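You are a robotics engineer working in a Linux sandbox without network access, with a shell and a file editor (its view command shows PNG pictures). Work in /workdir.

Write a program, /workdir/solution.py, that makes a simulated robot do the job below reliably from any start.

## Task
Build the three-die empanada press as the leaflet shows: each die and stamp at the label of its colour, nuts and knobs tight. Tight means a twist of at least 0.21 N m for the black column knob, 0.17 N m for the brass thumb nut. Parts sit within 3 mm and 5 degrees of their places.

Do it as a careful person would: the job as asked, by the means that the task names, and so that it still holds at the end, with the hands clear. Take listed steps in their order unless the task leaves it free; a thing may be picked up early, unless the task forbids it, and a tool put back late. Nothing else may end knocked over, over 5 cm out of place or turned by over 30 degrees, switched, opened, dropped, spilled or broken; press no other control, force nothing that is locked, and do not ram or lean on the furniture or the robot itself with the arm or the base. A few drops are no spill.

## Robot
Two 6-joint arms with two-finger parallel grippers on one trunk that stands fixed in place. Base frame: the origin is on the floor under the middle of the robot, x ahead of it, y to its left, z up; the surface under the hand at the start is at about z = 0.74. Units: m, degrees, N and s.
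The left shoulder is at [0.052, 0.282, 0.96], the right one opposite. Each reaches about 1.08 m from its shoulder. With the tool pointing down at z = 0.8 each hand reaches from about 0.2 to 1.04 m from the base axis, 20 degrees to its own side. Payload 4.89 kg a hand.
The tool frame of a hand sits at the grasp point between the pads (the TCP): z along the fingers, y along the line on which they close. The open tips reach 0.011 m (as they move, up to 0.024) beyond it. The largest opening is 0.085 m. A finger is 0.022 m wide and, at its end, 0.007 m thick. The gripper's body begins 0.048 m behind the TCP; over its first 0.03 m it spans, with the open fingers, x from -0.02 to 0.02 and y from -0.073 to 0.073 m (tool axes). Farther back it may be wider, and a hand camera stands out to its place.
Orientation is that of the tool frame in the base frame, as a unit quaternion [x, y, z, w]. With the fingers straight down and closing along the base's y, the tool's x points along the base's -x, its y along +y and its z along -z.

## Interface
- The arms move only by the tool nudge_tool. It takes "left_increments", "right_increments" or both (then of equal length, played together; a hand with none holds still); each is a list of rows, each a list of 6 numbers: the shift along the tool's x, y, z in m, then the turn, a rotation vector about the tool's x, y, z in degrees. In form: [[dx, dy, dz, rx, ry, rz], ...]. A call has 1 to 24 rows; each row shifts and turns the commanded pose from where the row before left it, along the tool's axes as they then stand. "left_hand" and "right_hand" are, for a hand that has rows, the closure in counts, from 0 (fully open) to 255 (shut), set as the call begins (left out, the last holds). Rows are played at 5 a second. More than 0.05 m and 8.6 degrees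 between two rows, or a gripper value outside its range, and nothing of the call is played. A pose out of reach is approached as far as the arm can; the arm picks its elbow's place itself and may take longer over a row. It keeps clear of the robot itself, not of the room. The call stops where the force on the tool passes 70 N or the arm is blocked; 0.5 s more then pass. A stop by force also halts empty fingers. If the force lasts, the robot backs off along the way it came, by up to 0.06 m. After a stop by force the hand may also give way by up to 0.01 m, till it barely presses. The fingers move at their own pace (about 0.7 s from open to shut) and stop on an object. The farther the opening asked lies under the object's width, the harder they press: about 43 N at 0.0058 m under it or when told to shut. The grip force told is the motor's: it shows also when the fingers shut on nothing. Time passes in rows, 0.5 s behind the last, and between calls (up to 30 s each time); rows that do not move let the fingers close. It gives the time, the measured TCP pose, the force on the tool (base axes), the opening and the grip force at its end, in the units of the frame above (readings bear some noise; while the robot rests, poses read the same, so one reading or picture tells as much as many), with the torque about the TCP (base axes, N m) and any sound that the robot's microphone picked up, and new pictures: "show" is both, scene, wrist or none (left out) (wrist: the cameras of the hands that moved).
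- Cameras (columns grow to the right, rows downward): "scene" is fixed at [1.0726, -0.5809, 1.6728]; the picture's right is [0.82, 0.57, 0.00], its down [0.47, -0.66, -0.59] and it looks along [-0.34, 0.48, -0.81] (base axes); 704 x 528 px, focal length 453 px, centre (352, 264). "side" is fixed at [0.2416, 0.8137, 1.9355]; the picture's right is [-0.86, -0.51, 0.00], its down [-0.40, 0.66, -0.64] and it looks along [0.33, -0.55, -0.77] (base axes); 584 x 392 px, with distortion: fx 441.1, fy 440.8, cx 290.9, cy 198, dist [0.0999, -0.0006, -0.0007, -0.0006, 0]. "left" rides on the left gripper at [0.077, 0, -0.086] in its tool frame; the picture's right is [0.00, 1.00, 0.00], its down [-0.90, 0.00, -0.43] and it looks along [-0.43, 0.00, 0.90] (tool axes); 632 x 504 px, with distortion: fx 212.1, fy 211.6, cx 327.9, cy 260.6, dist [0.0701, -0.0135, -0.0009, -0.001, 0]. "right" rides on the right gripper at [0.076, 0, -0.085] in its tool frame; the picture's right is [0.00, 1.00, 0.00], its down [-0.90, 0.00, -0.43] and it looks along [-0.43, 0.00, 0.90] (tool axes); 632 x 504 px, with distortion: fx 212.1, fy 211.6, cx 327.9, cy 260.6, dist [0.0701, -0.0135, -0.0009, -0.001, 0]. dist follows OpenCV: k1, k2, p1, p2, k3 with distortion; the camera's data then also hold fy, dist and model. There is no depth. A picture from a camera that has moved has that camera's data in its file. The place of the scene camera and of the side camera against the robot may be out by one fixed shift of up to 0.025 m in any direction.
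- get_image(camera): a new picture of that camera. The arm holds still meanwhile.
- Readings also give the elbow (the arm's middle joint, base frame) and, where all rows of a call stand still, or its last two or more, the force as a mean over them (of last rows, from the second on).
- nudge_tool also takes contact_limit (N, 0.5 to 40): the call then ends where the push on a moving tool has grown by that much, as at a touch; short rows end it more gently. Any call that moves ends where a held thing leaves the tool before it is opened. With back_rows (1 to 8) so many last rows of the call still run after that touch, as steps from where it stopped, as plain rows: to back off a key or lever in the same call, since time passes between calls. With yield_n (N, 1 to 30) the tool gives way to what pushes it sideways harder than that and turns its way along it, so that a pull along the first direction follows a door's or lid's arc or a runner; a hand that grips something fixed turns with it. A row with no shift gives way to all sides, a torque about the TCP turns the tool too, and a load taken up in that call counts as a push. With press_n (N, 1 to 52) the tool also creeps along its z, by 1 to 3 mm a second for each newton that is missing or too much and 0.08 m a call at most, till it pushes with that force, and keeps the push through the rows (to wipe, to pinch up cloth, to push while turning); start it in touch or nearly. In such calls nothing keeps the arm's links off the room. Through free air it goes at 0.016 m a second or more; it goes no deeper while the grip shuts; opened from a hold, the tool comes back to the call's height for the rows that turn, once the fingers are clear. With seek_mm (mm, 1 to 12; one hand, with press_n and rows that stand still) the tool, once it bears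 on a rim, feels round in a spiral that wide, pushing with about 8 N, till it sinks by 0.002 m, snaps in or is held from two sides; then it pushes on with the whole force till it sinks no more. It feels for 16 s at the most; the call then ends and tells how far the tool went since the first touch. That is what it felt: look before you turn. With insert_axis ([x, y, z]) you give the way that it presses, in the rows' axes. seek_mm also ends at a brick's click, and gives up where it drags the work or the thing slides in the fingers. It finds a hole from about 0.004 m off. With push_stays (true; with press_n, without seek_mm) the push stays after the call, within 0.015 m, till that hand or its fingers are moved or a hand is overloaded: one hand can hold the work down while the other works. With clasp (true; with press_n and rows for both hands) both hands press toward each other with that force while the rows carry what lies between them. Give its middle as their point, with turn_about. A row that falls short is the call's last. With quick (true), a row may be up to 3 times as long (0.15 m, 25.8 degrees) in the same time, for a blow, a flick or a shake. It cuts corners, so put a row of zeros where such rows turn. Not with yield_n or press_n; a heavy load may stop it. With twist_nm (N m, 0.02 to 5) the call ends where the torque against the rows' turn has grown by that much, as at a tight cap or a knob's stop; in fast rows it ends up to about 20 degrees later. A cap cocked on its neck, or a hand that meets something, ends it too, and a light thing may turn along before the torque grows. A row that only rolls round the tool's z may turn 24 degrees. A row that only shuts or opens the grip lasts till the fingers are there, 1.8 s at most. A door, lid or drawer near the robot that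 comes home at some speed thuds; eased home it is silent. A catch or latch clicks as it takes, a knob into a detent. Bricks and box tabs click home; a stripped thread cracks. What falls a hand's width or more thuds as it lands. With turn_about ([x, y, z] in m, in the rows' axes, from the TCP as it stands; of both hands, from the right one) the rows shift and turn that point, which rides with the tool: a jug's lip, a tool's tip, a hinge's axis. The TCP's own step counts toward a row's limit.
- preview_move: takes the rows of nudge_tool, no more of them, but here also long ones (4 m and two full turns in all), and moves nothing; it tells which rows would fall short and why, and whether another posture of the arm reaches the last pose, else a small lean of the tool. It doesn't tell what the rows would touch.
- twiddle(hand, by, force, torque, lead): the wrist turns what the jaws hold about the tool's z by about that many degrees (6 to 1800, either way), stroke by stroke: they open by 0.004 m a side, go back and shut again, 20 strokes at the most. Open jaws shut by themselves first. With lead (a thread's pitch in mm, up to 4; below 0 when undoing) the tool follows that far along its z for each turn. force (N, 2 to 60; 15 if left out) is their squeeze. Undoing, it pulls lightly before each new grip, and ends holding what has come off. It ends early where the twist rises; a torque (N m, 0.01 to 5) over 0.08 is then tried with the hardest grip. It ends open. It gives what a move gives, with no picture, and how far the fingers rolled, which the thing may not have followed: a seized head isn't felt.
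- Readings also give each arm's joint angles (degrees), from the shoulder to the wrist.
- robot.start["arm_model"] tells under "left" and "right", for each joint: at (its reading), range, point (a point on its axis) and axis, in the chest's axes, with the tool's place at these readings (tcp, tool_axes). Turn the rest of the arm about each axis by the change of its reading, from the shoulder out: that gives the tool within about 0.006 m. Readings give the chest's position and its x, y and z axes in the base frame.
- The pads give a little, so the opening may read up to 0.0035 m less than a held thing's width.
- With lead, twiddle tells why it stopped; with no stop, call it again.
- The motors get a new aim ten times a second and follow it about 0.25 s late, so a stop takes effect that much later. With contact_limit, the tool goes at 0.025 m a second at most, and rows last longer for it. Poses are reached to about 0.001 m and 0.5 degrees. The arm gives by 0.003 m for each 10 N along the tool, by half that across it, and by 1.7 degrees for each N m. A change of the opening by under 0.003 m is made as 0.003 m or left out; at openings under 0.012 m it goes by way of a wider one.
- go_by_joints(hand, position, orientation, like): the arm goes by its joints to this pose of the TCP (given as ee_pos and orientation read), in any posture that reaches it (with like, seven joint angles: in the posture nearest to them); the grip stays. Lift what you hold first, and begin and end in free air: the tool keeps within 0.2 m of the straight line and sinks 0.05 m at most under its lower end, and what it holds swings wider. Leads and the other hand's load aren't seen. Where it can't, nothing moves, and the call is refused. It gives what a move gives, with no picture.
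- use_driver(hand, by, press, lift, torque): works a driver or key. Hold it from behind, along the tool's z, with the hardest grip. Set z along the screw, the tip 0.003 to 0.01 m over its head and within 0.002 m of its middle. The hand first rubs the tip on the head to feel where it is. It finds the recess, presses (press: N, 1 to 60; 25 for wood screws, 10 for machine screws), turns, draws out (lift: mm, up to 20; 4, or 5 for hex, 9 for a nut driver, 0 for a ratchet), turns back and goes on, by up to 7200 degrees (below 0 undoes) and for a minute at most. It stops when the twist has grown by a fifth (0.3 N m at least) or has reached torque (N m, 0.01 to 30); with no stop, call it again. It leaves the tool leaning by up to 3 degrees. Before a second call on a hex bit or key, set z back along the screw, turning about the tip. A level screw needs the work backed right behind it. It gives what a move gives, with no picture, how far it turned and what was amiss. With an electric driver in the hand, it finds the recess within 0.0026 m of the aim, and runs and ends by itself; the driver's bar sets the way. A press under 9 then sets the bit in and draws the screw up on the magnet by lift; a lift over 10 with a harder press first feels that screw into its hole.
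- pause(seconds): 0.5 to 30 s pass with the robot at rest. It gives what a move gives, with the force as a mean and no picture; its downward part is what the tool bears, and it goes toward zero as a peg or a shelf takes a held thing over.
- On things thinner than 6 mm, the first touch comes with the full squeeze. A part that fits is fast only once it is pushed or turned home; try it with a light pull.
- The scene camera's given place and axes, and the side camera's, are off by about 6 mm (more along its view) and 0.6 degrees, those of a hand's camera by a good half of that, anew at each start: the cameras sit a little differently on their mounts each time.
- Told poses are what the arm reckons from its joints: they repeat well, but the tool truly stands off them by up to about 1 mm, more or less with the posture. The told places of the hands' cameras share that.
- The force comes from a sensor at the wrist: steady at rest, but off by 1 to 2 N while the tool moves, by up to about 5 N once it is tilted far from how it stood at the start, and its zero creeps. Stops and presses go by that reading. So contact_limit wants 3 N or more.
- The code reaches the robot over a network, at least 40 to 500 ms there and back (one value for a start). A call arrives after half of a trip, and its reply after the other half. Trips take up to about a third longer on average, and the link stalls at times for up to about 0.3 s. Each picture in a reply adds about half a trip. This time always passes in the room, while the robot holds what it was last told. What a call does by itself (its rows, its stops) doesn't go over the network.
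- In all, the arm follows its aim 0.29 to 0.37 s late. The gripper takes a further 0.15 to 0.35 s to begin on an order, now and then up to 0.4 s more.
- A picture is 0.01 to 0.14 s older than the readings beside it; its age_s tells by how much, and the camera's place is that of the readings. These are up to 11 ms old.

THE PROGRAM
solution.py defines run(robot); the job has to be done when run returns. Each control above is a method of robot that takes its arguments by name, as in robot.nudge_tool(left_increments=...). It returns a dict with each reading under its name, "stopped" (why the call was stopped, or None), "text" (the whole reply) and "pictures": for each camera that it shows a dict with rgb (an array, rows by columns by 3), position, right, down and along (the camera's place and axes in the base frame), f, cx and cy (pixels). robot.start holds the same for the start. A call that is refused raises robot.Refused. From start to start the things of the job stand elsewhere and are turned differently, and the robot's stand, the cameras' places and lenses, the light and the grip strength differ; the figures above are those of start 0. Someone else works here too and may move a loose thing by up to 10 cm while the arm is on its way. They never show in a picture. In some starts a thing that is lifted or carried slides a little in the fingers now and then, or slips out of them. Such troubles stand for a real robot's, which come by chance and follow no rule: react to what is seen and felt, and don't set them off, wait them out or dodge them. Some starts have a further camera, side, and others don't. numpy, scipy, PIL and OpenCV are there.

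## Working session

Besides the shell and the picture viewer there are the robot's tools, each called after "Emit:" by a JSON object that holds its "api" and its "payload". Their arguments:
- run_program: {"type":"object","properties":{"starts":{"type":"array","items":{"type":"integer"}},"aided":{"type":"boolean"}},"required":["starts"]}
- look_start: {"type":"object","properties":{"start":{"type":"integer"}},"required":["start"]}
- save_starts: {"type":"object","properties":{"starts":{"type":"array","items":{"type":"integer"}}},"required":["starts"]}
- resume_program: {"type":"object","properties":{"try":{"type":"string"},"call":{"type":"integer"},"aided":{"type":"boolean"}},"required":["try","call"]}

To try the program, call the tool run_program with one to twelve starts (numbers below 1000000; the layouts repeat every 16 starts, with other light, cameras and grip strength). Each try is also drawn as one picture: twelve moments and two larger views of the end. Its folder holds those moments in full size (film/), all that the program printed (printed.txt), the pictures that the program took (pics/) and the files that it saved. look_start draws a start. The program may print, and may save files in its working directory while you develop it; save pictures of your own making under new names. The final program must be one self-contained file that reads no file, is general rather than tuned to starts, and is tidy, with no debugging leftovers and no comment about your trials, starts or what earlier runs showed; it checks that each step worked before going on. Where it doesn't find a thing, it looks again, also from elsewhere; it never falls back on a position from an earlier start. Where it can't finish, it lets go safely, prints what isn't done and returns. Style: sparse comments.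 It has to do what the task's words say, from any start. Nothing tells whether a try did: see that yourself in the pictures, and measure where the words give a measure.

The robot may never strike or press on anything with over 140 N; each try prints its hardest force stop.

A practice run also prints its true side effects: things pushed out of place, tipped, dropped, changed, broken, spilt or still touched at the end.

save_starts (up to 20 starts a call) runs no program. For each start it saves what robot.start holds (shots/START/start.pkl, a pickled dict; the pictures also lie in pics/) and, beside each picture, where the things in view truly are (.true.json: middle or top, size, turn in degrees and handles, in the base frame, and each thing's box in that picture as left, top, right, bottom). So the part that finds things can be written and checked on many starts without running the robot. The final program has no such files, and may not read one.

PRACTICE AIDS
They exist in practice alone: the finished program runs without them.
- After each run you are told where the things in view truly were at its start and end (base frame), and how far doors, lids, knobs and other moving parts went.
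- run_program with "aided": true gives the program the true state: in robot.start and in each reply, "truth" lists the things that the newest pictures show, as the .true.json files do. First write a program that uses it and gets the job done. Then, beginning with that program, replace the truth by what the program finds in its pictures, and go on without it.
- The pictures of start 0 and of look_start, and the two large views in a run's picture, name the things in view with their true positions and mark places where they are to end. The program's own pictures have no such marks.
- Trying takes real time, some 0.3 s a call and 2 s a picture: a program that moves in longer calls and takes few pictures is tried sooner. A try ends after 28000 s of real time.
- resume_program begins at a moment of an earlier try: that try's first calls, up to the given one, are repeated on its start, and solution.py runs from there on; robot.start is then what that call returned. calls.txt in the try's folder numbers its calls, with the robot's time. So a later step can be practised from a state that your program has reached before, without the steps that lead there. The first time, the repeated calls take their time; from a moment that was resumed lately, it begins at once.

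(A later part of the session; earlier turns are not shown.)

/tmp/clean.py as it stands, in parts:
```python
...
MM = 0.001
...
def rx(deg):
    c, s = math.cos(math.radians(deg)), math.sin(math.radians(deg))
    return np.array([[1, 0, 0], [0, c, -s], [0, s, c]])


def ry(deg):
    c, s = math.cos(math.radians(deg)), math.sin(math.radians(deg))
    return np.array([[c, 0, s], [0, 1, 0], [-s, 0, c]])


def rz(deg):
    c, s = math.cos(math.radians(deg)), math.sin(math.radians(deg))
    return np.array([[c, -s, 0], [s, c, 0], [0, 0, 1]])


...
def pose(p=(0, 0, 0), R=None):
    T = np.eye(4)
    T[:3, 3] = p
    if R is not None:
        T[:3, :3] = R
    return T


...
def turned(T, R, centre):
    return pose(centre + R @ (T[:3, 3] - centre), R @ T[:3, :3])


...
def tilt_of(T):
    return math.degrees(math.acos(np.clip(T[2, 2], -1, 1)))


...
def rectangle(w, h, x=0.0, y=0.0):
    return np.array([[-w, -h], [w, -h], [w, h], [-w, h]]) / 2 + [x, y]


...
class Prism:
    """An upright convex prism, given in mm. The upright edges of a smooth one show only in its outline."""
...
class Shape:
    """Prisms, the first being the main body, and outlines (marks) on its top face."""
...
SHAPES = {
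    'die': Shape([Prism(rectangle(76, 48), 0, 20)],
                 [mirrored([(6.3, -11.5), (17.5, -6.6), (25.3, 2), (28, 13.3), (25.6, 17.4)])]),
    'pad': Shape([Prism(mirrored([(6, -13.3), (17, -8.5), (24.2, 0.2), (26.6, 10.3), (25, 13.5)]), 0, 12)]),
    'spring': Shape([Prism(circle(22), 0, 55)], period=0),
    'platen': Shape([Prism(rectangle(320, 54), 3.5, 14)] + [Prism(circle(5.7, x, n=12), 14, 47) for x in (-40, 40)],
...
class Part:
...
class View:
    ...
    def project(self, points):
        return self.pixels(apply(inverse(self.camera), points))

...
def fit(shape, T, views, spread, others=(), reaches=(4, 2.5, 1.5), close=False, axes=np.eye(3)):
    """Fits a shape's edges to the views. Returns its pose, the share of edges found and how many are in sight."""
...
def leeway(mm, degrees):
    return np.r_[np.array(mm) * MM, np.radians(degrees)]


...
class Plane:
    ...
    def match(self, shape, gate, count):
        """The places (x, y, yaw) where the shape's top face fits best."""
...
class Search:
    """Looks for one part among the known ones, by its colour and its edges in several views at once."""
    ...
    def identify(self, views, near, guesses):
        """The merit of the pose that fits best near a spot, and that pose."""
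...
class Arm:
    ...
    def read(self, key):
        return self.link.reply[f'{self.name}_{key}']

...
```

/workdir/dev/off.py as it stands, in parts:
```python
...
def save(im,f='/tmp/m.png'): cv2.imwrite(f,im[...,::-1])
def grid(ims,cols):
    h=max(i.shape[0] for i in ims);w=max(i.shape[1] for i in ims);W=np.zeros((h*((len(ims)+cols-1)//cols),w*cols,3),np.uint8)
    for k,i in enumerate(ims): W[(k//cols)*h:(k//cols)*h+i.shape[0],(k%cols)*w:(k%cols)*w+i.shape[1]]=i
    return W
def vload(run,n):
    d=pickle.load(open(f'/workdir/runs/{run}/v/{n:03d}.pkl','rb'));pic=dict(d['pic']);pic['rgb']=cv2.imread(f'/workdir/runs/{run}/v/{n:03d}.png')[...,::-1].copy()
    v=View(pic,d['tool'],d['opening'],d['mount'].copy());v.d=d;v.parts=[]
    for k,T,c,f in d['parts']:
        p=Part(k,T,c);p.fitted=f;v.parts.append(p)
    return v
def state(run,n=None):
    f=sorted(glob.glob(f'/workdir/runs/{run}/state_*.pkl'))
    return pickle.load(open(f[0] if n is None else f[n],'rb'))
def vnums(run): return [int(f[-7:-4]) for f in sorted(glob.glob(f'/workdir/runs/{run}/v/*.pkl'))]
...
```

```bash
cd /workdir && cat src/c_vision.py src/c_world.py; cat dev/off.py
```

```text
# ---------------------------------------------------------------- pictures

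TABLE_Z = 0.74
BENCH_LOW, BENCH_HIGH = np.array([0.52, -0.68]), np.array([1.16, 0.74])
BENCH_GRID = with_z(np.mgrid[0.62:0.95:0.012, -0.45:0.5:0.012].reshape(2, -1).T, TABLE_Z)


def sample(image, uv):
    uv = uv.astype(np.float32)
    if uv.ndim == 2:
        return sample(image, uv[None])[0]
    return cv2.remap(image, uv[..., 0], uv[..., 1], cv2.INTER_LINEAR, borderMode=cv2.BORDER_REPLICATE)


@functools.lru_cache(maxsize=None)
def pixel_rays(size, lens, dist):
    fx, fy, cx, cy = lens
    uv = np.float32(np.indices(size)[::-1].reshape(2, -1).T)
    xy = cv2.undistortPoints(uv[:, None], np.array([[fx, 0, cx], [0, fy, cy], [0, 0, 1]]), np.array(dist, float))
    rays = with_z(xy[:, 0], 1).reshape(*size, 3)
    return np.float32(rays / np.linalg.norm(rays, axis=2, keepdims=True))


def hidden(points, eye, parts):
    behind = np.zeros(len(points), bool)
    for part in parts:
        to = inverse(part.T)
        for prism in part.shape.prisms:
            behind |= prism.hides(apply(to, points), apply(to, eye), -0.3 * MM if part.fitted else MM)
    return behind


class View:
    """A hand camera's picture. `mount` corrects the camera's told place and axes, and is shared by its views."""

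    def __init__(self, picture, tool, opening, mount):
        self.rgb = np.asarray(picture['rgb'])[..., :3]
        self.image = cv2.GaussianBlur(self.rgb.astype(np.float32), (0, 0), 0.6)
        u, _, v = np.linalg.svd(np.array([picture['right'], picture['down'], picture['along']], float).T)
        self.told = pose(picture['position'], u @ v)
        self.focal = np.array([picture['f'], picture.get('fy', picture['f'])])
        self.middle = np.array([picture['cx'], picture['cy']])
        self.dist = picture.get('dist', [0] * 5)
        self.tool, self.opening, self.mount = tool, opening, mount
        self.fingers = finger_prisms(opening)
        self.free = np.zeros(self.rgb.shape[:2], np.uint8)
        self.free[5:-5, 5:-5] = 1
        for prism in self.fingers:
            corners = apply(inverse(self.camera) @ tool @ SIDEWAYS, prism.corners)
            uv = self.pixels(corners[corners[:, 2] > 0.008])
            cv2.fillConvexPoly(self.free, cv2.convexHull(np.int32(uv)), 0)
        self.free = cv2.erode(self.free, np.ones((13, 13), np.uint8)).astype(np.float32)
        uv = self.project(BENCH_GRID)
        colours = sample(self.image, uv)[sample(self.free, uv) > 0.99]
        self.table = np.median(colours if len(colours) > 20 else self.image[self.free > 0], axis=0)

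    @property
    def camera(self):
        return self.told @ pose(self.mount[:3], from_rotvec(self.mount[3:]))

    def pixels(self, q):
        z = np.maximum(q[..., 2], 1e-3)
        x, y = np.clip(q[..., 0] / z, -2.2, 2.2), np.clip(q[..., 1] / z, -2.2, 2.2)
        k1, k2, p1, p2, k3 = self.dist
        r = np.minimum(x * x + y * y, 4.0)
        g = 1 + r * (k1 + r * (k2 + r * k3))
        xy = np.stack([x * g + 2 * p1 * x * y + p2 * (r + 2 * x * x),
                       y * g + p1 * (r + 2 * y * y) + 2 * p2 * x * y], -1)
        return xy * self.focal.astype(q.dtype) + self.middle.astype(q.dtype)

    def project(self, points):
        return self.pixels(apply(inverse(self.camera), points))

    def shows(self, points, others=(), close=False):
        """Which points are in sight. With `close` they may lie in front of the fingers."""
        eye, uv = self.camera[:3, 3], self.project(points)
        clear = sample(self.free, uv) > 0.99
        if close:
            to = inverse(self.tool @ SIDEWAYS)
            clear = ~np.any([p.hides(apply(to, points), apply(to, eye), 1.2 * MM) for p in self.fingers], 0)
            clear &= ((uv > 6) & (uv < np.array(self.rgb.shape[1::-1]) - 6)).all(1)
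        clear[clear] = ~hidden(points[clear], eye, others)
        return clear

    def depth(self, prism, T):
        """The range to a prism in every pixel."""
        to = inverse(T) @ self.camera
        rays = pixel_rays(self.free.shape, (*self.focal, *self.middle), tuple(self.dist))
        depth, window = np.full(self.free.shape, np.inf, np.float32), np.s_[:, :]
        q = apply(inverse(to), prism.corners)
        if np.ptp(prism.corners, axis=0).max() < 0.1:
            uv = self.pixels(q)
            (x0, y0), (x1, y1) = (np.int32(np.clip(u, 0, 9999)) for u in (uv.min(0) - 5, uv.max(0) + 6))
            window = np.s_[y0:y1, x0:x1]
        if q[:, 2].max() > 0:
            depth[window] = prism.ranges(to[:3, 3], rays[window] @ np.float32(to[:3, :3].T))
        return depth

    def tint(self, rgb):
        """Lightness, red against green and green against blue, all relative to the table."""
        c = np.log((rgb + 10) / (self.table + 10))
        return np.stack([c.mean(-1), c[..., 0] - c[..., 1], c[..., 1] - c[..., 2]], -1)

    def edges_near(self, points, tangents, reach, weights=None):
        """For each model point: the best edge across it within reach, its normal and its strength."""
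        uv = self.project(points)
        along = self.project(points + tangents * 1e-4) - uv
        along /= np.linalg.norm(along, axis=1, keepdims=True) + 1e-12
        normal = along[:, ::-1] * [1, -1]
        steps = np.arange(-reach - 1.0, reach + 1.1, 0.5)
        line = uv[:, None] + steps[None, :, None] * normal[:, None]
        profile = sum(sample(self.image, line + k * along[:, None]) for k in (-1, 0, 1)) / 3
        slope = profile[:, 2:] - profile[:, :-2]
        if weights is None:
            slope = np.linalg.norm(slope, axis=2) * 15 / np.sqrt(profile[:, 1:-1].mean(2) + 60)
        else:
            slope = (slope * weights[:, None]).sum(2)
        steps = steps[2:-2]
        peak = (slope[:, 1:-1] >= slope[:, 2:]) & (slope[:, 1:-1] > slope[:, :-2])
        merit = np.sqrt(np.maximum(slope[:, 1:-1], 0)) * peak * np.exp(-0.7 * (steps / reach) ** 2)
        best, k = merit.argmax(1), np.arange(len(points))
        a, b, c = slope[k, best], slope[k, best + 1], slope[k, best + 2]
        offset = steps[best] + np.clip(0.25 * (a - c) / np.minimum(a - 2 * b + c, -1e-6), -0.5, 0.5)
        return uv + offset[:, None] * normal, normal, b * (merit.max(1) > 0)


def solve(residuals, x, spread, scale, rounds=3):
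    """Robust Gauss-Newton on pixel residuals, with a prior of the given spread around zero."""
    free = np.flatnonzero(spread)
    for _ in range(rounds):
        r, weight = residuals(x)
        J = np.array([(residuals(x + 1e-5 * np.eye(len(x))[k])[0] - r) / 1e-5 for k in free]).T
        weight = weight / (1 + (r / scale) ** 2)
        prior = 1 / spread[free] ** 2
        x = x.copy()
        x[free] -= np.linalg.solve(J.T @ (J * weight[:, None]) + np.diag(prior), J.T @ (weight * r) + prior * x[free])
    return x


def moved(T, x, centre, axes=np.eye(3)):
    return shifted(turned(T, from_rotvec(axes @ x[3:6]), centre), axes @ x[:3])


def trust(strength):
    return np.clip((strength - 4) / 8, 0, 1)


def fit(shape, T, views, spread, others=(), reaches=(4, 2.5, 1.5), close=False, axes=np.eye(3)):
    """Fits a shape's edges to the views. Returns its pose, the share of edges found and how many are in sight."""
    centre, x, spread = apply(T, shape.centre), np.zeros(6), np.array(spread, float)
    sights = []
    for view in views:
        p, t = shape.edges_seen(apply(inverse(T), view.camera[:3, 3]))
        keep = view.shows(apply(T, p), others, close)
        if keep.sum() >= 8:
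            sights.append((view, p[keep], t[keep]))
    if not sights:
        return T, 0.0, 0
    for reach in reaches:
        now = moved(T, x, centre, axes)
        found = [v.edges_near(apply(now, p), t @ now[:3, :3].T, reach) for v, p, t in sights]
        weight = trust(np.concatenate([f[2] for f in found]))

        def residuals(x):
            at = moved(T, x, centre, axes)
            return np.concatenate([((v.project(apply(at, p)) - uv) * n).sum(1)
                                   for (v, p, _), (uv, n, _) in zip(sights, found)]), weight
        x = solve(residuals, x, spread, 0.3 * reach)
    r = residuals(x)[0]
    return moved(T, x, centre, axes), float(np.mean(weight * np.exp(-(r / 1.2) ** 2))), len(r)


def leeway(mm, degrees):
    return np.r_[np.array(mm) * MM, np.radians(degrees)]


def lying_freely(part):
    return leeway((20, 20, 0), (0, 0, 15 if part.shape.period or abs(part.T[2, 2]) < 0.98 else 0))


def tint_of(shape, T, views):
    points = apply(T, shape.face)
    tints = [v.tint(sample(v.image, v.project(points)))[v.shows(points)] for v in views]
    tints = np.vstack(tints)
    return np.median(tints, axis=0) if len(tints) else np.zeros(3)


class Plane:
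    """The views laid over one another on a level plane: the mean edge direction and the mean tint."""
    CELL = 1.8 * MM

    def __init__(self, views, z, low, high):
        self.low = np.array(low)
        xs, ys = (np.arange(a, b, self.CELL) for a, b in zip(low, high))
        points = np.stack(np.broadcast_arrays(xs[None], ys[:, None], z), -1).astype(np.float32)
        total = np.zeros(points.shape[:2], np.float32)
        self.edge, self.tint = total.astype(np.complex64), np.zeros_like(points)
        for view in views:
            q = cv2.transform(points, np.float32(inverse(view.camera)[:3]))
            uv = view.pixels(q).astype(np.float32)
            weight = cv2.erode(sample(view.free, uv), np.ones((3, 3))) * (0.09 / np.maximum((q * q).sum(2), 0.06)) ** 2
            if weight.max() < 0.02:
                continue
            tint = view.tint(sample(view.image, uv))
            gx, gy = (cv2.Sobel(tint, cv2.CV_32F, *d, scale=0.125) for d in ((1, 0), (0, 1)))
            doubled = (gx * gx - gy * gy).sum(2) + 2j * (gx * gy).sum(2)
            self.edge += weight * doubled / (np.abs(doubled) + 0.03 ** 2)
            self.tint += weight[..., None] * tint
            total += weight
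        self.seen = total > 0.04
        self.edge = (self.edge / (total + 0.02)).astype(np.complex64)
        self.tint = (self.tint / (total[..., None] + 0.02)).astype(np.float32)

    def match(self, shape, gate, count):
        """The places (x, y, yaw) where the shape's top face fits best."""
        pieces = [outline(p) for p in [shape.prisms[0].polygon] + shape.marks]
        points, normals = np.vstack([p[0] for p in pieces]), np.vstack([p[2] for p in pieces])
        pad = int(shape.radius / self.CELL) + 2
        edge = np.pad(self.edge, pad)
        stride = 2 if shape.radius > 0.06 else 1
        rows, columns = (stride * k for k in np.nonzero(gate[::stride, ::stride]))
        flat = (rows + pad) * edge.shape[1] + columns + pad
        best, best_yaw = np.full(len(flat), -1.0), np.zeros(len(flat))
        for yaw in np.arange(0, shape.period or 1, math.degrees(3 * MM / shape.radius)):
            R = rz(yaw)[:2, :2]
            cells = np.rint(points @ R.T / self.CELL).astype(int)
            facing = np.conj((normals @ R.T @ [1, 1j]) ** 2).astype(np.complex64)
            score = (edge.ravel()[flat[:, None] + cells[:, 1] * edge.shape[1] + cells[:, 0]] @ facing).real
            best_yaw = np.where(score > best, yaw, best_yaw)
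            best = np.maximum(best, score)
        xy, places = self.low + np.c_[columns, rows] * self.CELL, []
        while len(places) < count and len(best) and best.max() > 0.12 * len(points):
            k = best.argmax()
            places.append((*xy[k], best_yaw[k], best[k] / len(points)))
            best[np.linalg.norm(xy - xy[k], axis=1) < 12 * MM] = -1
        return places


# ---------------------------------------------------------------- finding things

HUES = {'red': 8, 'orange': 50, 'yellow': 76, 'green': 122, 'blue': -128}
LABEL_EDGE = {'red': (1, -0.5, 0), 'yellow': (1, 0, -0.5), 'green': (0, 1, -1)}
STOCK = {'platen': 1, 'bar': 1, 'die': 3, 'pad': 3, 'stamp': 3, 'knob': 2, 'collar': 2, 'nut': 2, 'spring': 2}
FLAVOURS = ('red', 'yellow', 'green')
# Where a fit may start from, against the place that the top face suggests.
SEEDS = {'die': [pose(), pose(R=rz(180))], 'platen': [pose(), pose(R=rz(180))],
         'spring': [pose()] + [pose(7 * MM * rz(a)[:, 0]) for a in range(0, 360, 60)]}


def hue_off(tint, colour):
    return np.abs(wrap(np.degrees(np.arctan2(tint[..., 2], tint[..., 1])) - HUES[colour]))


def flavour_of(tint):
    return min(FLAVOURS, key=lambda c: hue_off(tint, c))


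def could_be(kind, tint):
    """Whether a tint on the top face suits a kind of part."""
    light, vivid = tint[..., 0], np.hypot(tint[..., 1], tint[..., 2])

    def near(colour, degrees):
        return (hue_off(tint, colour) < degrees) & (vivid > 0.16)
    if kind in ('die', 'stamp'):
        return near('red', 24) | near('yellow', 20) | near('green', 26)
    if kind in ('platen', 'pad'):
        return (vivid < 0.4) & (light > (0.03 if kind == 'pad' else -0.9))
    if kind in ('knob', 'spring'):
        return (vivid < 0.45) & (light < (-0.35 if kind == 'knob' else -0.15))
    return {'base': near('green', 40), 'bar': near('blue', 35), 'collar': near('orange', 17),
            'nut': near('yellow', 22)}[kind]


def find_base(views, table):
    shape = SHAPES['base']
    plane = Plane(views, table + shape.top, BENCH_LOW, BENCH_HIGH)
    green = cv2.blur(could_be('base', plane.tint).astype(np.float32), (35, 35))
    places = plane.match(shape, green > 0.7, 1)
    if not places:
        return None
    x, y, yaw, _ = places[0]
    _, T, tints = max((find_labels(plane, pose([x, y, table], rz(yaw + turn))) for turn in (0, 180)),
                      key=lambda found: found[0])
    return T, min(itertools.permutations(FLAVOURS), key=lambda order: sum(map(hue_off, tints, order)))


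def find_labels(plane, T):
    """Shifts the base to where its labels stand out most. Returns their contrast, that pose and their tints."""
    shifts = np.mgrid[-24:25:1.5, -24:25:1.5].reshape(2, -1).T * MM
    p, _, n = map(np.vstack, zip(*(outline(label) for label in LABELS)))
    inside, outside = (sample(plane.tint, (apply(T, with_z(p + d * MM * n, 0))[:, :2] + shifts[:, None] - plane.low)
                              / plane.CELL)[..., 1:] for d in (-2.5, 2.5))
    ground = np.median(outside, axis=1, keepdims=True)
    contrast = (np.linalg.norm(inside - ground, axis=2) - np.linalg.norm(outside - ground, axis=2)).mean(1)
    best = contrast.argmax()
    tints = [np.r_[0, np.median(part, axis=0)] for part in np.split(inside[best], len(LABELS))]
    return contrast[best], shifted(T, np.r_[shifts[best], 0]), tints


def calibrate(views, T, order, height_doubt):
    """Fits one camera's mount, and the base as that arm reckons it, to the labels."""
    shape, mount = SHAPES['base'], views[0].mount
    pieces = [outline(label, 0.4) for label in LABELS]
    points = with_z(np.vstack([p[0] for p in pieces]), shape.top + 0.5 * MM)
    tangents = with_z(np.vstack([p[1] for p in pieces]), 0)
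    weights = np.vstack([np.tile(LABEL_EDGE[c], (len(p[0]), 1)) for c, p in zip(order, pieces)])
    spread = np.r_[[6 * MM] * 3, [0.01] * 3, 0.02, 0.02, height_doubt, 0, 0, 0.1]
    x, base = np.r_[mount, np.zeros(6)], Part('base', T, fitted=True)
    for reach in (8, 8, 6, 4, 3, 2, 2):
        base.T = now = moved(T, x[6:], T[:3, 3])
        found = []
        for view in views:
            keep = view.shows(apply(now, points), [base])
            if keep.sum() > 20:
                p = points[keep]
                found.append((view, p, *view.edges_near(apply(now, p), tangents[keep] @ now[:3, :3].T, reach,
                                                        weights[keep])))
        if len(found) < 3:
            raise Failed('the labels of the base are not in sight')
        weight = trust(np.concatenate([f[4] for f in found]))

        def residuals(x):
            mount[:] = x[:6]
            at = moved(T, x[6:], T[:3, 3])
            return np.concatenate([((v.project(apply(at, p)) - uv) * n).sum(1) for v, p, uv, n, _ in found]), weight
        x = solve(residuals, x, spread, reach / 6)
    if np.median(np.abs(residuals(x)[0])) > 0.6 or np.abs(mount[:3]).max() > 0.02:
        raise Failed('the pictures of the labels do not agree')
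    return moved(T, x[6:], T[:3, 3])


def largest_patch(plane, mask):
    """The convex outline of the mask's largest patch, thin lines and specks left out."""
    mask = cv2.morphologyEx(np.uint8(mask & plane.seen), cv2.MORPH_OPEN, np.ones((11, 11), np.uint8))
    if not mask.any():
        raise Failed('the table and the leaflet are not in sight')
    _, labels, stats, _ = cv2.connectedComponentsWithStats(cv2.dilate(mask, np.ones((15, 15), np.uint8)))
    cells = np.argwhere((labels == 1 + stats[1:, cv2.CC_STAT_AREA].argmax()) & (mask > 0))[:, ::-1]
    return cv2.approxPolyDP(cv2.convexHull(np.float32(plane.low + cells * Plane.CELL)), 4 * MM, True)[:, 0]


def find_bench(views, base):
    """The outline of the plain table top, and the leaflet that stands behind the base."""
    ground = Plane(views, base[2, 3], BENCH_LOW, BENCH_HIGH)
    light, vivid = ground.tint[..., 0], np.hypot(ground.tint[..., 1], ground.tint[..., 2])
    bench = largest_patch(ground, (vivid < 0.07) & (np.abs(light + 0.1) < 0.45))
    cells = np.indices(light.shape)[::-1].reshape(2, -1).T
    x, y, _ = apply(inverse(base), with_z(ground.low + cells * Plane.CELL, 0)).T.reshape(3, *light.shape)
    behind = (y > 0.05) & (y < 0.2) & (np.abs(x) < 0.45)
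    paper = largest_patch(ground, behind & (vivid > 0.09) & (hue_off(ground.tint, 'orange') < 40) & (light > -0.6))
    sides = np.roll(paper, -1, 0) - paper
    k = (sides @ base[:2, 0]).argmax()
    foot = pose(np.r_[paper[k] + sides[k] / 2, base[2, 3]], rz(math.degrees(math.atan2(sides[k, 1], sides[k, 0]))))
    return bench, Part('leaflet', foot @ SIDEWAYS, fitted=True)


def inside(polygon, xy):
    return cv2.pointPolygonTest(polygon, (float(xy[0]), float(xy[1])), True)


def footprint(part, margin=0.0):
    xy = part.corners[:, None, :2] + circle(2 * margin, n=8)
    return cv2.convexHull(np.float32(xy.reshape(-1, 2) / MM))


def clash(a, b, margin=0.0):
    """Whether the footprints of two parts come nearer than the margin."""
    if apart(a.T, b.T) > a.shape.radius + b.shape.radius + a.shape.height + b.shape.height + margin:
        return False
    return cv2.intersectConvexConvex(footprint(a, margin), footprint(b))[0] > 25


def nearest_views(shape, T, views, count=4):
    """The nearest views that show a part; those of one camera if possible, as the arms do not quite agree."""
    near = sorted(views, key=lambda v: np.linalg.norm(v.camera[:3, 3] - T[:3, 3]))
    near = [v for v in near if v.shows(apply(T, shape.face)).mean() > 0.5]
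    own = [v for v in near if v.mount is near[0].mount]
    return (own if len(own) > 1 else near)[:count]


def detect(wanted, views, table, known, low=BENCH_LOW, high=BENCH_HIGH):
    """Finds upright parts on the table, as many of each kind as wanted, clear of the known ones."""
    ground = Plane(views, table, low, high)
    plain = (np.hypot(ground.tint[..., 1], ground.tint[..., 2]) < 0.13) & (np.abs(ground.tint[..., 0] + 0.2) < 0.55)
    seen = cv2.blur(ground.seen.astype(np.float32), (61, 61))
    on_table = cv2.blur((plain & ground.seen).astype(np.float32), (61, 61)) > 0.4 * seen
    places = []
    for kind, count in wanted.items():
        shape = SHAPES[kind]
        plane = Plane(views, table + shape.top, low, high)
        gate = on_table & (cv2.blur(np.abs(plane.edge), (21, 21)) > 0.08)
        window = int(0.7 * np.ptp(shape.prisms[0].polygon[:, 1]) / Plane.CELL) | 1
        gate &= cv2.blur(could_be(kind, plane.tint).astype(np.float32), (window, window)) > 0.45
        places += [(merit, kind, pose([x, y, table], rz(yaw)))
                   for x, y, yaw, merit in plane.match(shape, gate, 4 * count + 6)]
    found = []
    for merit, kind, T in sorted(places, key=lambda p: -p[0]):
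        shape, part = SHAPES[kind], Part(kind, T)
        if sum(p.kind == kind for p in found) == wanted[kind] or any(clash(part, p) for p in known + found):
            continue
        near = nearest_views(shape, T, views)
        part.T, share, _ = max((fit(shape, T @ seed, near, lying_freely(part), known + found)
                                for seed in SEEDS.get(kind, [pose()])), key=lambda f: f[1])
        tint = tint_of(shape, part.T, near)
        if share < 0.55 or share + merit < (0.9 if kind == 'spring' else 1.15) or not could_be(kind, tint):
            continue
        if kind in ('die', 'stamp'):
            part.colour = flavour_of(tint)
        found.append(part)
    return found
import glob,json,pickle,sys,time,re
for f in sorted(glob.glob('/workdir/src/[a-c]_*.py')): exec(compile(open(f).read(),f,'exec'))
def mount_tool(arm):
    A=np.array([[0,1,0],[-0.903,0,-0.43],[-0.43,0,0.903]]).T;u,_,v=np.linalg.svd(A)
    return pose([0.0765,0,-0.0855],u@v)
def load(path,mount=None,w=0.085):
    c=json.load(open(path.replace('.png','.json')));c['rgb']=cv2.imread(path)[...,::-1].copy()
    u,_,v=np.linalg.svd(np.array([c['right'],c['down'],c['along']],float).T)
    tool=pose(c['position'],u@v)@inverse(mount_tool(0))
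    return View(c,tool,w,np.zeros(6) if mount is None else mount)
def truth(s):
    T={}
    for f in glob.glob(f'/workdir/shots/{s%16}/pics/*.true.json'):
        for t in json.load(open(f))['things']: T[(t['name'],tuple(t['centre']))]=t
    out=[]
    for t in T.values():
        n=t['name'].split();k={'platen':'platen'}.get(n[-1],n[-1])
        out.append(Part(k,pose([t['centre'][0],t['centre'][1],0.74],rz(t['yaw'])),n[0] if k in('die','stamp') else None))
    return out
def draw(v,parts,scale=2,close=False,im=None,col=(255,0,255)):
    if im is None: im=cv2.resize(v.rgb,None,fx=scale,fy=scale,interpolation=cv2.INTER_CUBIC)
    for p in parts:
        P,_=p.shape.edges_seen(apply(inverse(p.T),v.camera[:3,3]));P=apply(p.T,P)
        if not len(P): continue
        ok=v.shows(P,[o for o in parts if o is not p],close)
        for u in (v.project(P)[ok]+0.5)*scale-0.5: cv2.circle(im,tuple(int(round(x)) for x in u),1 if scale>2 else 0,col,-1)
    return im
def save(im,f='/tmp/m.png'): cv2.imwrite(f,im[...,::-1])
def grid(ims,cols):
    h=max(i.shape[0] for i in ims);w=max(i.shape[1] for i in ims);W=np.zeros((h*((len(ims)+cols-1)//cols),w*cols,3),np.uint8)
    for k,i in enumerate(ims): W[(k//cols)*h:(k//cols)*h+i.shape[0],(k%cols)*w:(k%cols)*w+i.shape[1]]=i
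    return W
def vload(run,n):
    d=pickle.load(open(f'/workdir/runs/{run}/v/{n:03d}.pkl','rb'));pic=dict(d['pic']);pic['rgb']=cv2.imread(f'/workdir/runs/{run}/v/{n:03d}.png')[...,::-1].copy()
    v=View(pic,d['tool'],d['opening'],d['mount'].copy());v.d=d;v.parts=[]
    for k,T,c,f in d['parts']:
        p=Part(k,T,c);p.fitted=f;v.parts.append(p)
    return v
def state(run,n=None):
    f=sorted(glob.glob(f'/workdir/runs/{run}/state_*.pkl'))
    return pickle.load(open(f[0] if n is None else f[n],'rb'))
def vnums(run): return [int(f[-7:-4]) for f in sorted(glob.glob(f'/workdir/runs/{run}/v/*.pkl'))]
def held(run,n,s=2,box=None):
    v=vload(run,n);p=Part(v.d['held'],v.tool@v.d['in_hand']);im=draw(v,[p],s,close=True)
    if box:
        u=v.project(apply(p.T,[p.shape.centre]))[0].astype(int);im=im[(u[1]-box)*s:(u[1]+box)*s,(u[0]-box)*s:(u[0]+box)*s]
    return im
```

```bash
cd /workdir && cat dev/t_right.py | head -40; cat dev/dry.py | head -80; cat src/d_arm.py; ls runs/029_start68/v | head -50
```

```text
exec(open('fake.py').read())
src=open('off.py').read();exec(src[src.index('def vload('):src.index('def held(')])
src=open('samp.py').read();exec(src[src.index('def samples('):src.index('def crop(')])
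CFG={}
S=samples();ID=pickle.load(open('id.pkl','rb'))
def mk(s):
    st=state(s['run'],0);f=Fake(pickle.load(open('/workdir/shots/0/start.pkl','rb')));j=Job(f);r=j.room
    ps=vload(s['run'],s['first'][0]).parts
    r.table=st['table'];r.bench=st['bench'];r.spots=st['spots'];r.flavours=st['flav']
    r.base=[p for p in ps if p.kind=='base'][0];r.leaflets=[p for p in ps if p.kind=='leaflet'];r.parts=[p for p in ps if p.kind not in('base','leaflet')]
    return j,r
if __name__=='__main__':
  ks=sorted(ID) if len(sys.argv)<3 else list(map(int,sys.argv[2:]))
  for k in (ks[int(sys.argv[1])::2] if len(sys.argv)<3 else ks):
    s=S[k];j,r=mk(s);T=ID[k][0][-1];part=Part(s['kind'],T,s['colour']);r.parts.append(part);t0=time.time()
    out='%d %s tilt %.0f z %.0f:'%(k,s['kind'],tilt_of(T),(part.corners[:,2].min()-r.table)/MM)
    if tilt_of(T)<5 and abs(T[2,3]-r.table)<0.004: continue
    try:
        for n in range(4):
            x=r.righting(part)
            if not x: raise Failed
            g,T=x;a=part.T@g.G;b=T@g.G
            out+=' [%s %.0f>%.0f c%.1f o%.0f -> %.0f]'%(g.arm.name[0],180-tilt_of(a),180-tilt_of(b),g.cost,(g.opening-g.width)/MM,tilt_of(T))
            if tilt_of(T)<1: break
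            part.T=canonical(part.kind,T)
            if part.kind=='stamp':
                part.T=pose(part.T[:3,3],rz(yaw_of(part.T@pose(R=ry(-90))))@ry(74))
            part.T=shifted(part.T,UP*(r.table-part.corners[:,2].min()))
    except Failed as e: out+=' FAIL'
    print(out,'%.0fs'%(time.time()-t0),flush=True)
exec(open('fake.py').read())
exec(open('off.py').read().split("def mount_tool")[0].split('\n')[0]);src=open('off.py').read();exec(src[src.index('def truth('):src.index('def draw(')])
B=pickle.load(open('bases.pkl','rb'))
LF=pickle.load(open('leaflets.pkl','rb'))
class Dry(Job):
    def survey(self):
        r=self.room;r.base=Part('base',pose([*B[S%16],0.74],rz(-90)));r.base.fitted=True;r.parts=truth(S);r.flavours=FLAVOURS
        rng=np.random.default_rng(S)
        if S>=16:
            for p in r.parts:
                if p.kind!='platen' and p.kind!='bar': p.T=p.T@pose(R=rz(rng.uniform(0,360)))
        r.mark_bench(np.float32(rectangle(0.7,1.2,*B[S%16])),Part('leaflet',r.base.T@LF.get(S%16,(pose([0,0.1,0]),))[0]@SIDEWAYS,fitted=True))
        for k in('nut','nut','knob'):
            while 1:
                p=Part(k,pose([rng.uniform(B[S%16][0]-0.3,0.95),rng.uniform(-0.45,-0.05),0.74]))
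                if not any(clash(p,o,0.03) for o in r.others()): break
            r.parts.append(p)
        r.mark_bench(np.float32(rectangle(0.7,1.2,*B[S%16])),Part('leaflet',r.base.T@LF.get(S%16,(pose([0,0.1,0]),))[0]@SIDEWAYS,fitted=True))
        for a in self.arms: a.frames['base']=r.base.T
    def note(self,*w):
        if w[0]=='right': self.log.append('RIGHT')
        if w[0]=='plan': self.log.append('%s:%s%d/%d%s'%(w[1].kind[:2],w[2][0][0],w[2][3],w[2][4]//180,'' if isinstance(w[4],str) else '*')+('@%d'%w[3] if w[1].kind=='platen' else ''))
    def still_there(self,*a,**k): return True
    def neighbours_stayed(self,*a): return True
    def locate_platen(self,arm,*a): arm.frames['platen']=arm.frames['base']
    def read_shank(self,part):
        arm=self.arms[int(part.T[1,3]<0)]
        for h in(-35,5):
            if not self.look_from(arm,part.T[:3,3]+0.075*UP,h*arm.side,35,0): self.log.append('NOLOOK')
        part.squared=True
    def screw(self,part,seat,travel,*a):
        g=self.room.stroke(part,shifted(part.T,-UP*travel));self.log.append('[%s%d/%d]'%(g[0].arm.name[0],np.degrees(np.arccos(-g[0].G[2,2])),8*len(g)-8))
        self.go(g[0].arm,shifted(part.T@g[0].G,UP*0.03),g[0].opening);part.T=shifted(part.T,-UP*travel)
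    def hand_over(self,part,seat):
        self.log.append('HAND');return Job.hand_over(self,part,seat)
    def check_hold(self,*a): return True
    def sits(self,*a): return True
    def find_again(self,part,seat=None): self.log.append("FIND");part.lost=False
    def grasp(self,part,grip): self.link.robot.width=grip.width;Job.grasp(self,part,grip);self.link.robot.width=0.01
    def done(self,n): pass
Arm.view=lambda s:True
CFG={}
import os
fit=lambda sh,T,*a,**k:(T,1,1)
def feel(self,goal,limit=5,step=0.003,**o):
    self.play(between(self.aim,goal,step,2));return self.held is None and self.opening>0 and False
Arm.feel=feel
_t=Handler.touch
def touch(self,arm,point,doubt=0.003,force=4):
    self.link.robot.width=0
    try: _t(self,arm,point,doubt,force)
    except Failed as e:
        if 'nothing' not in str(e): raise
    return 0
Handler.touch=touch
if __name__=='__main__':
  for S in map(int,sys.argv[1:]):
    f=Fake(pickle.load(open(f'/workdir/shots/{S%16}/start.pkl','rb')));j=Dry(f);j.log=[];t0=time.time()
    try: j.build()
    except Failed as e: j.log.append('FAIL '+str(e))
    print(S,'%.0fs rows %d calls %d'%(time.time()-t0,f.rows,f.calls),' '.join(j.log[next((i for i,l in enumerate(j.log) if l[:2]==os.environ.get('FROM','kn')),0):][:int(os.environ.get('N',99))]),flush=True)

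# ---------------------------------------------------------------- moving an arm

SHUT, WIDE = 0.0, 0.085


class Dropped(Failed):
    """The part has left the fingers."""


class Link:
    """The robot and its latest reply."""

    def __init__(self, robot):
        self.robot, self.reply = robot, robot.start

    def call(self, control, **arguments):
        try:
            self.reply = getattr(self.robot, control)(**arguments)
        except self.robot.Refused as refusal:
            raise Failed(f'the robot refused a move ({refusal})')
        return self.reply


class Arm:
    def __init__(self, link, name):
        self.link, self.name, self.side = link, name, 1 if name == 'left' else -1
        self.mount = np.zeros(6)
        self.frames = {}
        self.flipped = self.parked = False
        self.aim = self.tool
        self.held = self.in_hand = self.held_width = None

    def read(self, key):
        return self.link.reply[f'{self.name}_{key}']

    @property
    def tool(self):
        return pose(self.read('ee_pos'), Rotation.from_quat(self.read('orientation')).as_matrix())

    @property
    def opening(self):
        return float(np.clip(self.read('grip_width'), SHUT, WIDE))

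    @property
    def force(self):
        return np.array(self.link.reply.get(f'{self.name}_mean force') or self.read('wrist_force'))

    def joints(self, T):
        return joints_for(self.side, T, self.flipped)

    def reaches(self, T):
        """Whether the arm gets to this pose with its elbow still bent, and can rise from there."""
        q = self.joints(T)
        return q is not None and q[3] > 18 and self.joints(shifted(T, UP * 0.06)) is not None

    def drawn_in(self, T, distance, rise):
        inwards = (shoulder(self.side) - T[:3, 3]) * [1, 1, 0]
        return shifted(T, distance * inwards / np.linalg.norm(inwards) + rise * UP)

    def view(self):
        return View(self.link.reply['pictures'][self.name], self.tool, self.opening, self.mount)

    def play(self, poses, opening=None, rest=0, look=False, **options):
        """Moves through the poses, after setting the grip. Returns why it stopped early, if it did."""
        step, turn = (0.09, 20) if options.get('quick') else (0.046, 8.5)
        path = [self.aim] * (1 if opening is None else 2)
        for T in poses:
            path += between(path[-1], T, step, turn)
        path += [path[-1]] * max(rest, 2 * look, 2 - len(path))
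        if opening is not None:
            options[f'{self.name}_hand'] = counts(opening)
        self.parked = False
        for first in range(0, len(path) - 1, 24):
            piece = path[first:first + 25]
            steps = [inverse(a) @ b for a, b in zip(piece, piece[1:])]
            rows = [np.round(np.r_[s[:3, 3], np.degrees(rotvec(s[:3, :3]))], 7).tolist() for s in steps]
            if look and first + 25 >= len(path):
                options['show'] = 'wrist'
            stopped = self.link.call('nudge_tool', **{f'{self.name}_increments': rows}, **options)['stopped']
            self.aim = piece[-1]
            if stopped:
                self.aim = self.nearest(piece)
            if 'press_n' in options or self.distance(self.aim) > 12 * MM:
                self.aim = self.tool
                if not stopped and 'press_n' not in options:
                    stopped = 'the hand fell short of its aim'
            if self.held:
                self.check_grip(stopped)
            if stopped:
                return stopped
        return None

    def check_grip(self, stopped):
        if 'left the tool' in (stopped or '') or self.opening < min(self.held_width - 5 * MM, 0.6 * self.held_width):
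            part, self.held = self.held, None
            part.T, part.lost = self.tool @ self.in_hand, True
            raise Dropped(f'the {part} slipped out of the {self.name} hand')

    def distance(self, T):
        off = inverse(T) @ self.tool
        return np.linalg.norm(off[:3, 3]) + 0.1 * np.linalg.norm(rotvec(off[:3, :3]))

    def nearest(self, path):
        a, b = min(zip(path, path[1:]), key=lambda ends: self.distance(ends[0]) + self.distance(ends[1]))
        return min([a] + between(a, b, max(0.2 * MM, np.linalg.norm((b - a)[:3, 3]) / 30), 0.3), key=self.distance)

    def move(self, poses, **options):
        """A move through free air; returns the view at its end where one is asked for."""
        stopped = self.play(poses, **options)
        if stopped:
            raise Failed(f'the {self.name} arm was stopped: {stopped}')
        return self.view() if options.get('look') else None

    def trim(self, gain=1.0):
        """Takes the present error off the next move, so that it is the measured pose that ends at the goal."""
        error = self.tool @ inverse(self.aim)
        self.aim = pose(self.aim[:3, 3] + gain * (self.tool - self.aim)[:3, 3],
                        from_rotvec(gain * rotvec(error[:3, :3])) @ self.aim[:3, :3])

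    def trimmed(self, goal, gain=1.0):
        self.trim(gain)
        return goal

    def feel(self, goal, limit=5.0, step=3 * MM, **options):
        """Goes straight to the goal unless it touches something. Returns whether it touched."""
        return self.play(between(self.aim, goal, step, 2), contact_limit=limit, **options) is not None

    def down_axis(self):
        return np.round(self.aim[:3, :3].T @ -UP, 5).tolist()

    def change_wrist(self, T, flipped):
        q = joints_for(self.side, T, flipped)
        if q is None:
            raise Failed('no posture for turning the wrist over')
        self.link.call('go_by_joints', hand=self.name, position=T[:3, 3].tolist(),
                       orientation=Rotation.from_matrix(T[:3, :3]).as_quat().tolist(), like=q.tolist())
        self.flipped, self.aim, self.parked = self.read('joint angles')[5] < 0, self.tool, False
        if self.flipped != flipped or self.distance(T) > 10 * MM:
            raise Failed('the wrist did not turn over')

001.pkl
001.png
002.pkl
002.png
003.pkl
003.png
004.pkl
004.png
005.pkl
005.png
006.pkl
006.png
007.pkl
007.png
008.pkl
008.png
013.pkl
013.png
014.pkl
014.png
015.pkl
015.png
016.pkl
016.png
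017.pkl
017.png
018.pkl
018.png
023.pkl
023.png
024.pkl
024.png
026.pkl
026.png
033.pkl
033.png
035.pkl
035.png
037.pkl
037.png
038.pkl
038.png
039.pkl
039.png
040.pkl
040.png
041.pkl
041.png
042.pkl
042.png
```

```bash
cd /workdir && cat > /tmp/a.py <<'E'
exec(open('/workdir/dev/off.py').read())
run='029_start68'
ns=[n for n in vnums(run) if 30<=n<=43];print(ns)
ims=[]
for n in ns[-6:]:
    v=vload(run,n)
    u=v.project(np.array([[0.6999,0.3406,0.75]]))[0].astype(int)
    im=cv2.resize(v.rgb,None,fx=3,fy=3,interpolation=cv2.INTER_CUBIC)
    ims.append(im[max(0,u[1]-70)*3:(u[1]+70)*3,max(0,u[0]-70)*3:(u[0]+70)*3])
save(grid(ims,3))
E
python3 /tmp/a.py
```

```text
[33, 35, 37, 38, 39, 40, 41, 42, 43]
```

View /tmp/m.png

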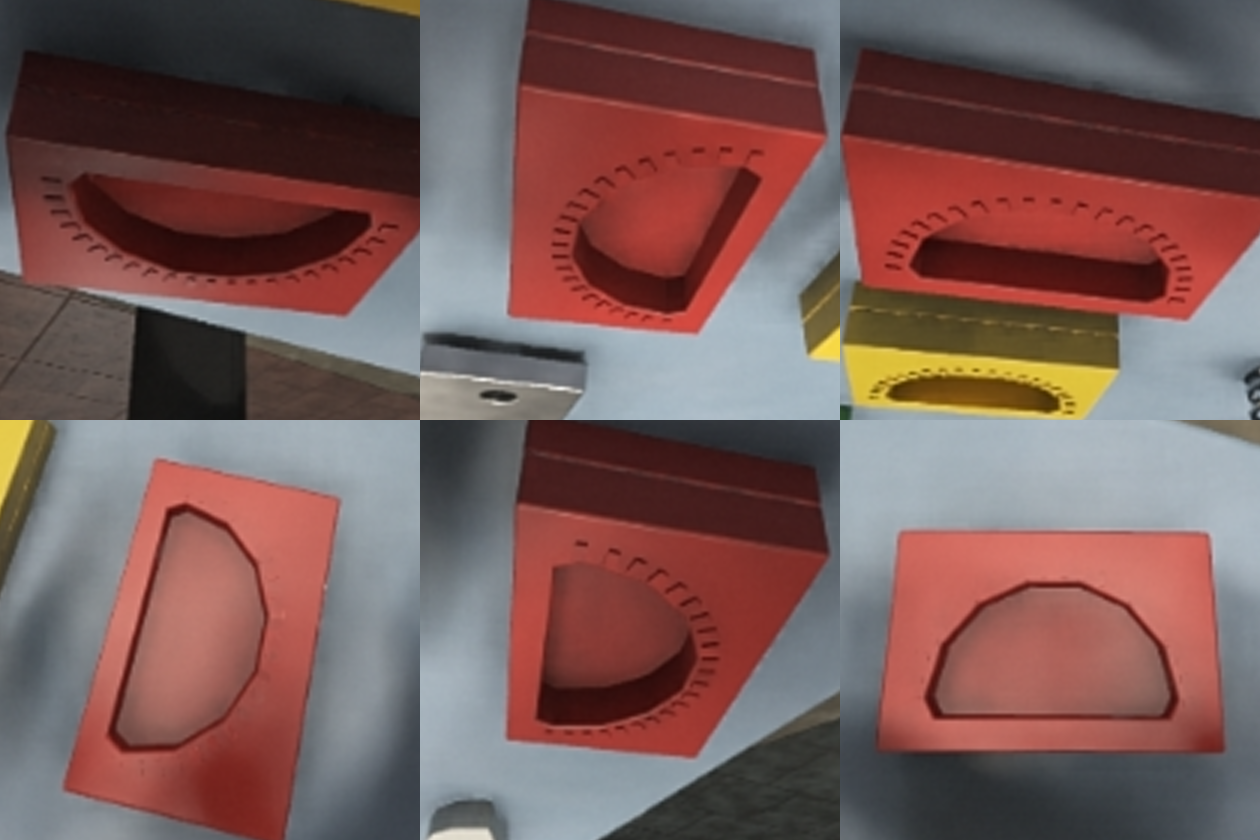

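```bash
cd /workdir && cat > dev/t_cav.py <<'E'
exec(open('/workdir/dev/off.py').read())
CAV=Shape([Prism(rectangle(76,48),0,20,seen=False)],[SHAPES['die'].marks[0]/MM])
for f in sorted(glob.glob('/workdir/runs/*/log.txt')):
    run=f.split('/')[-2]
    if int(run[:3])<20: continue
    for l in open(f):
        m=re.match(r'(\d+) \d+ identify (\w+) die \[(.*?)\] (\d+) ([\d.]+) \[(.*?)\] ([\d.]+)',l)
        if not m or float(m[5])<1.0: continue
        n=int(m[1]);k=int(m[4]);ns=[x for x in vnums(run) if x<=n][-k:]
        views=[vload(run,x) for x in ns];ps=views[-1].parts
        st=state(run,0) if glob.glob(f'/workdir/runs/{run}/state_*.pkl') else None
        if st is None: continue
        class R: pass
        room=R();room.table=st['table'];room.bench=st['bench'];room.flavours=st['flav'];room.base=[p for p in ps if p.kind=='base'][0]
        room.others=lambda *a:[p for p in ps if not(p.kind=='die' and p.colour==m[2])]
        near=np.array(list(map(float,m[3].split())))*MM
        part=Part('die',pose(near),m[2]);s=Search(part,room,None)
        merit,T=s.identify(views,near,[])
        if T is None: continue
        out=[]
        for Rr in (np.eye(3),rz(180),rx(180),ry(180)):
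            V=T@turned(pose(),Rr,SHAPES['die'].centre)
            _,sh,c=fit(CAV,V,views,leeway((.5,.5,.5),(.5,.5,.5)),s.known,(2,1.5))
            out.append('%3.0f:%.2f/%-3d'%(tilt_of(V),sh,c))
        print(run,n,m[2],'was %s'%m[7],'%.2f'%merit,' '.join(out),flush=True)
E
cd dev && timeout 560 python3 t_cav.py
```

```text
Traceback (most recent call last):
  File "/workdir/dev/t_cav.py", line 23, in <module>
    _,sh,c=fit(CAV,V,views,leeway((.5,.5,.5),(.5,.5,.5)),s.known,(2,1.5))
           ~~~^^^^^^^^^^^^^^^^^^^^^^^^^^^^^^^^^^^^^^^^^^^^^^^^^^^^^^^^^^^
  File "/workdir/src/c_vision.py", line 155, in fit
    keep = view.shows(apply(T, p), others, close)
  File "/workdir/src/c_vision.py", line 78, in shows
    clear = sample(self.free, uv) > 0.99
            ~~~~~~^^^^^^^^^^^^^^^
  File "/workdir/src/c_vision.py", line 12, in sample
    return sample(image, uv[None])[0]
           ~~~~~~^^^^^^^^^^^^^^^^^
  File "/workdir/src/c_vision.py", line 13, in sample
    return cv2.remap(image, uv[..., 0], uv[..., 1], cv2.INTER_LINEAR, borderMode=cv2.BORDER_REPLICATE)
           ~~~~~~~~~^^^^^^^^^^^^^^^^^^^^^^^^^^^^^^^^^^^^^^^^^^^^^^^^^^^^^^^^^^^^^^^^^^^^^^^^^^^^^^^^^^
cv2.error: OpenCV(4.12.0) /io/opencv/modules/imgproc/src/imgwarp.cpp:1703: error: (-215:Assertion failed) !_map1.empty() in function 'remap'
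```

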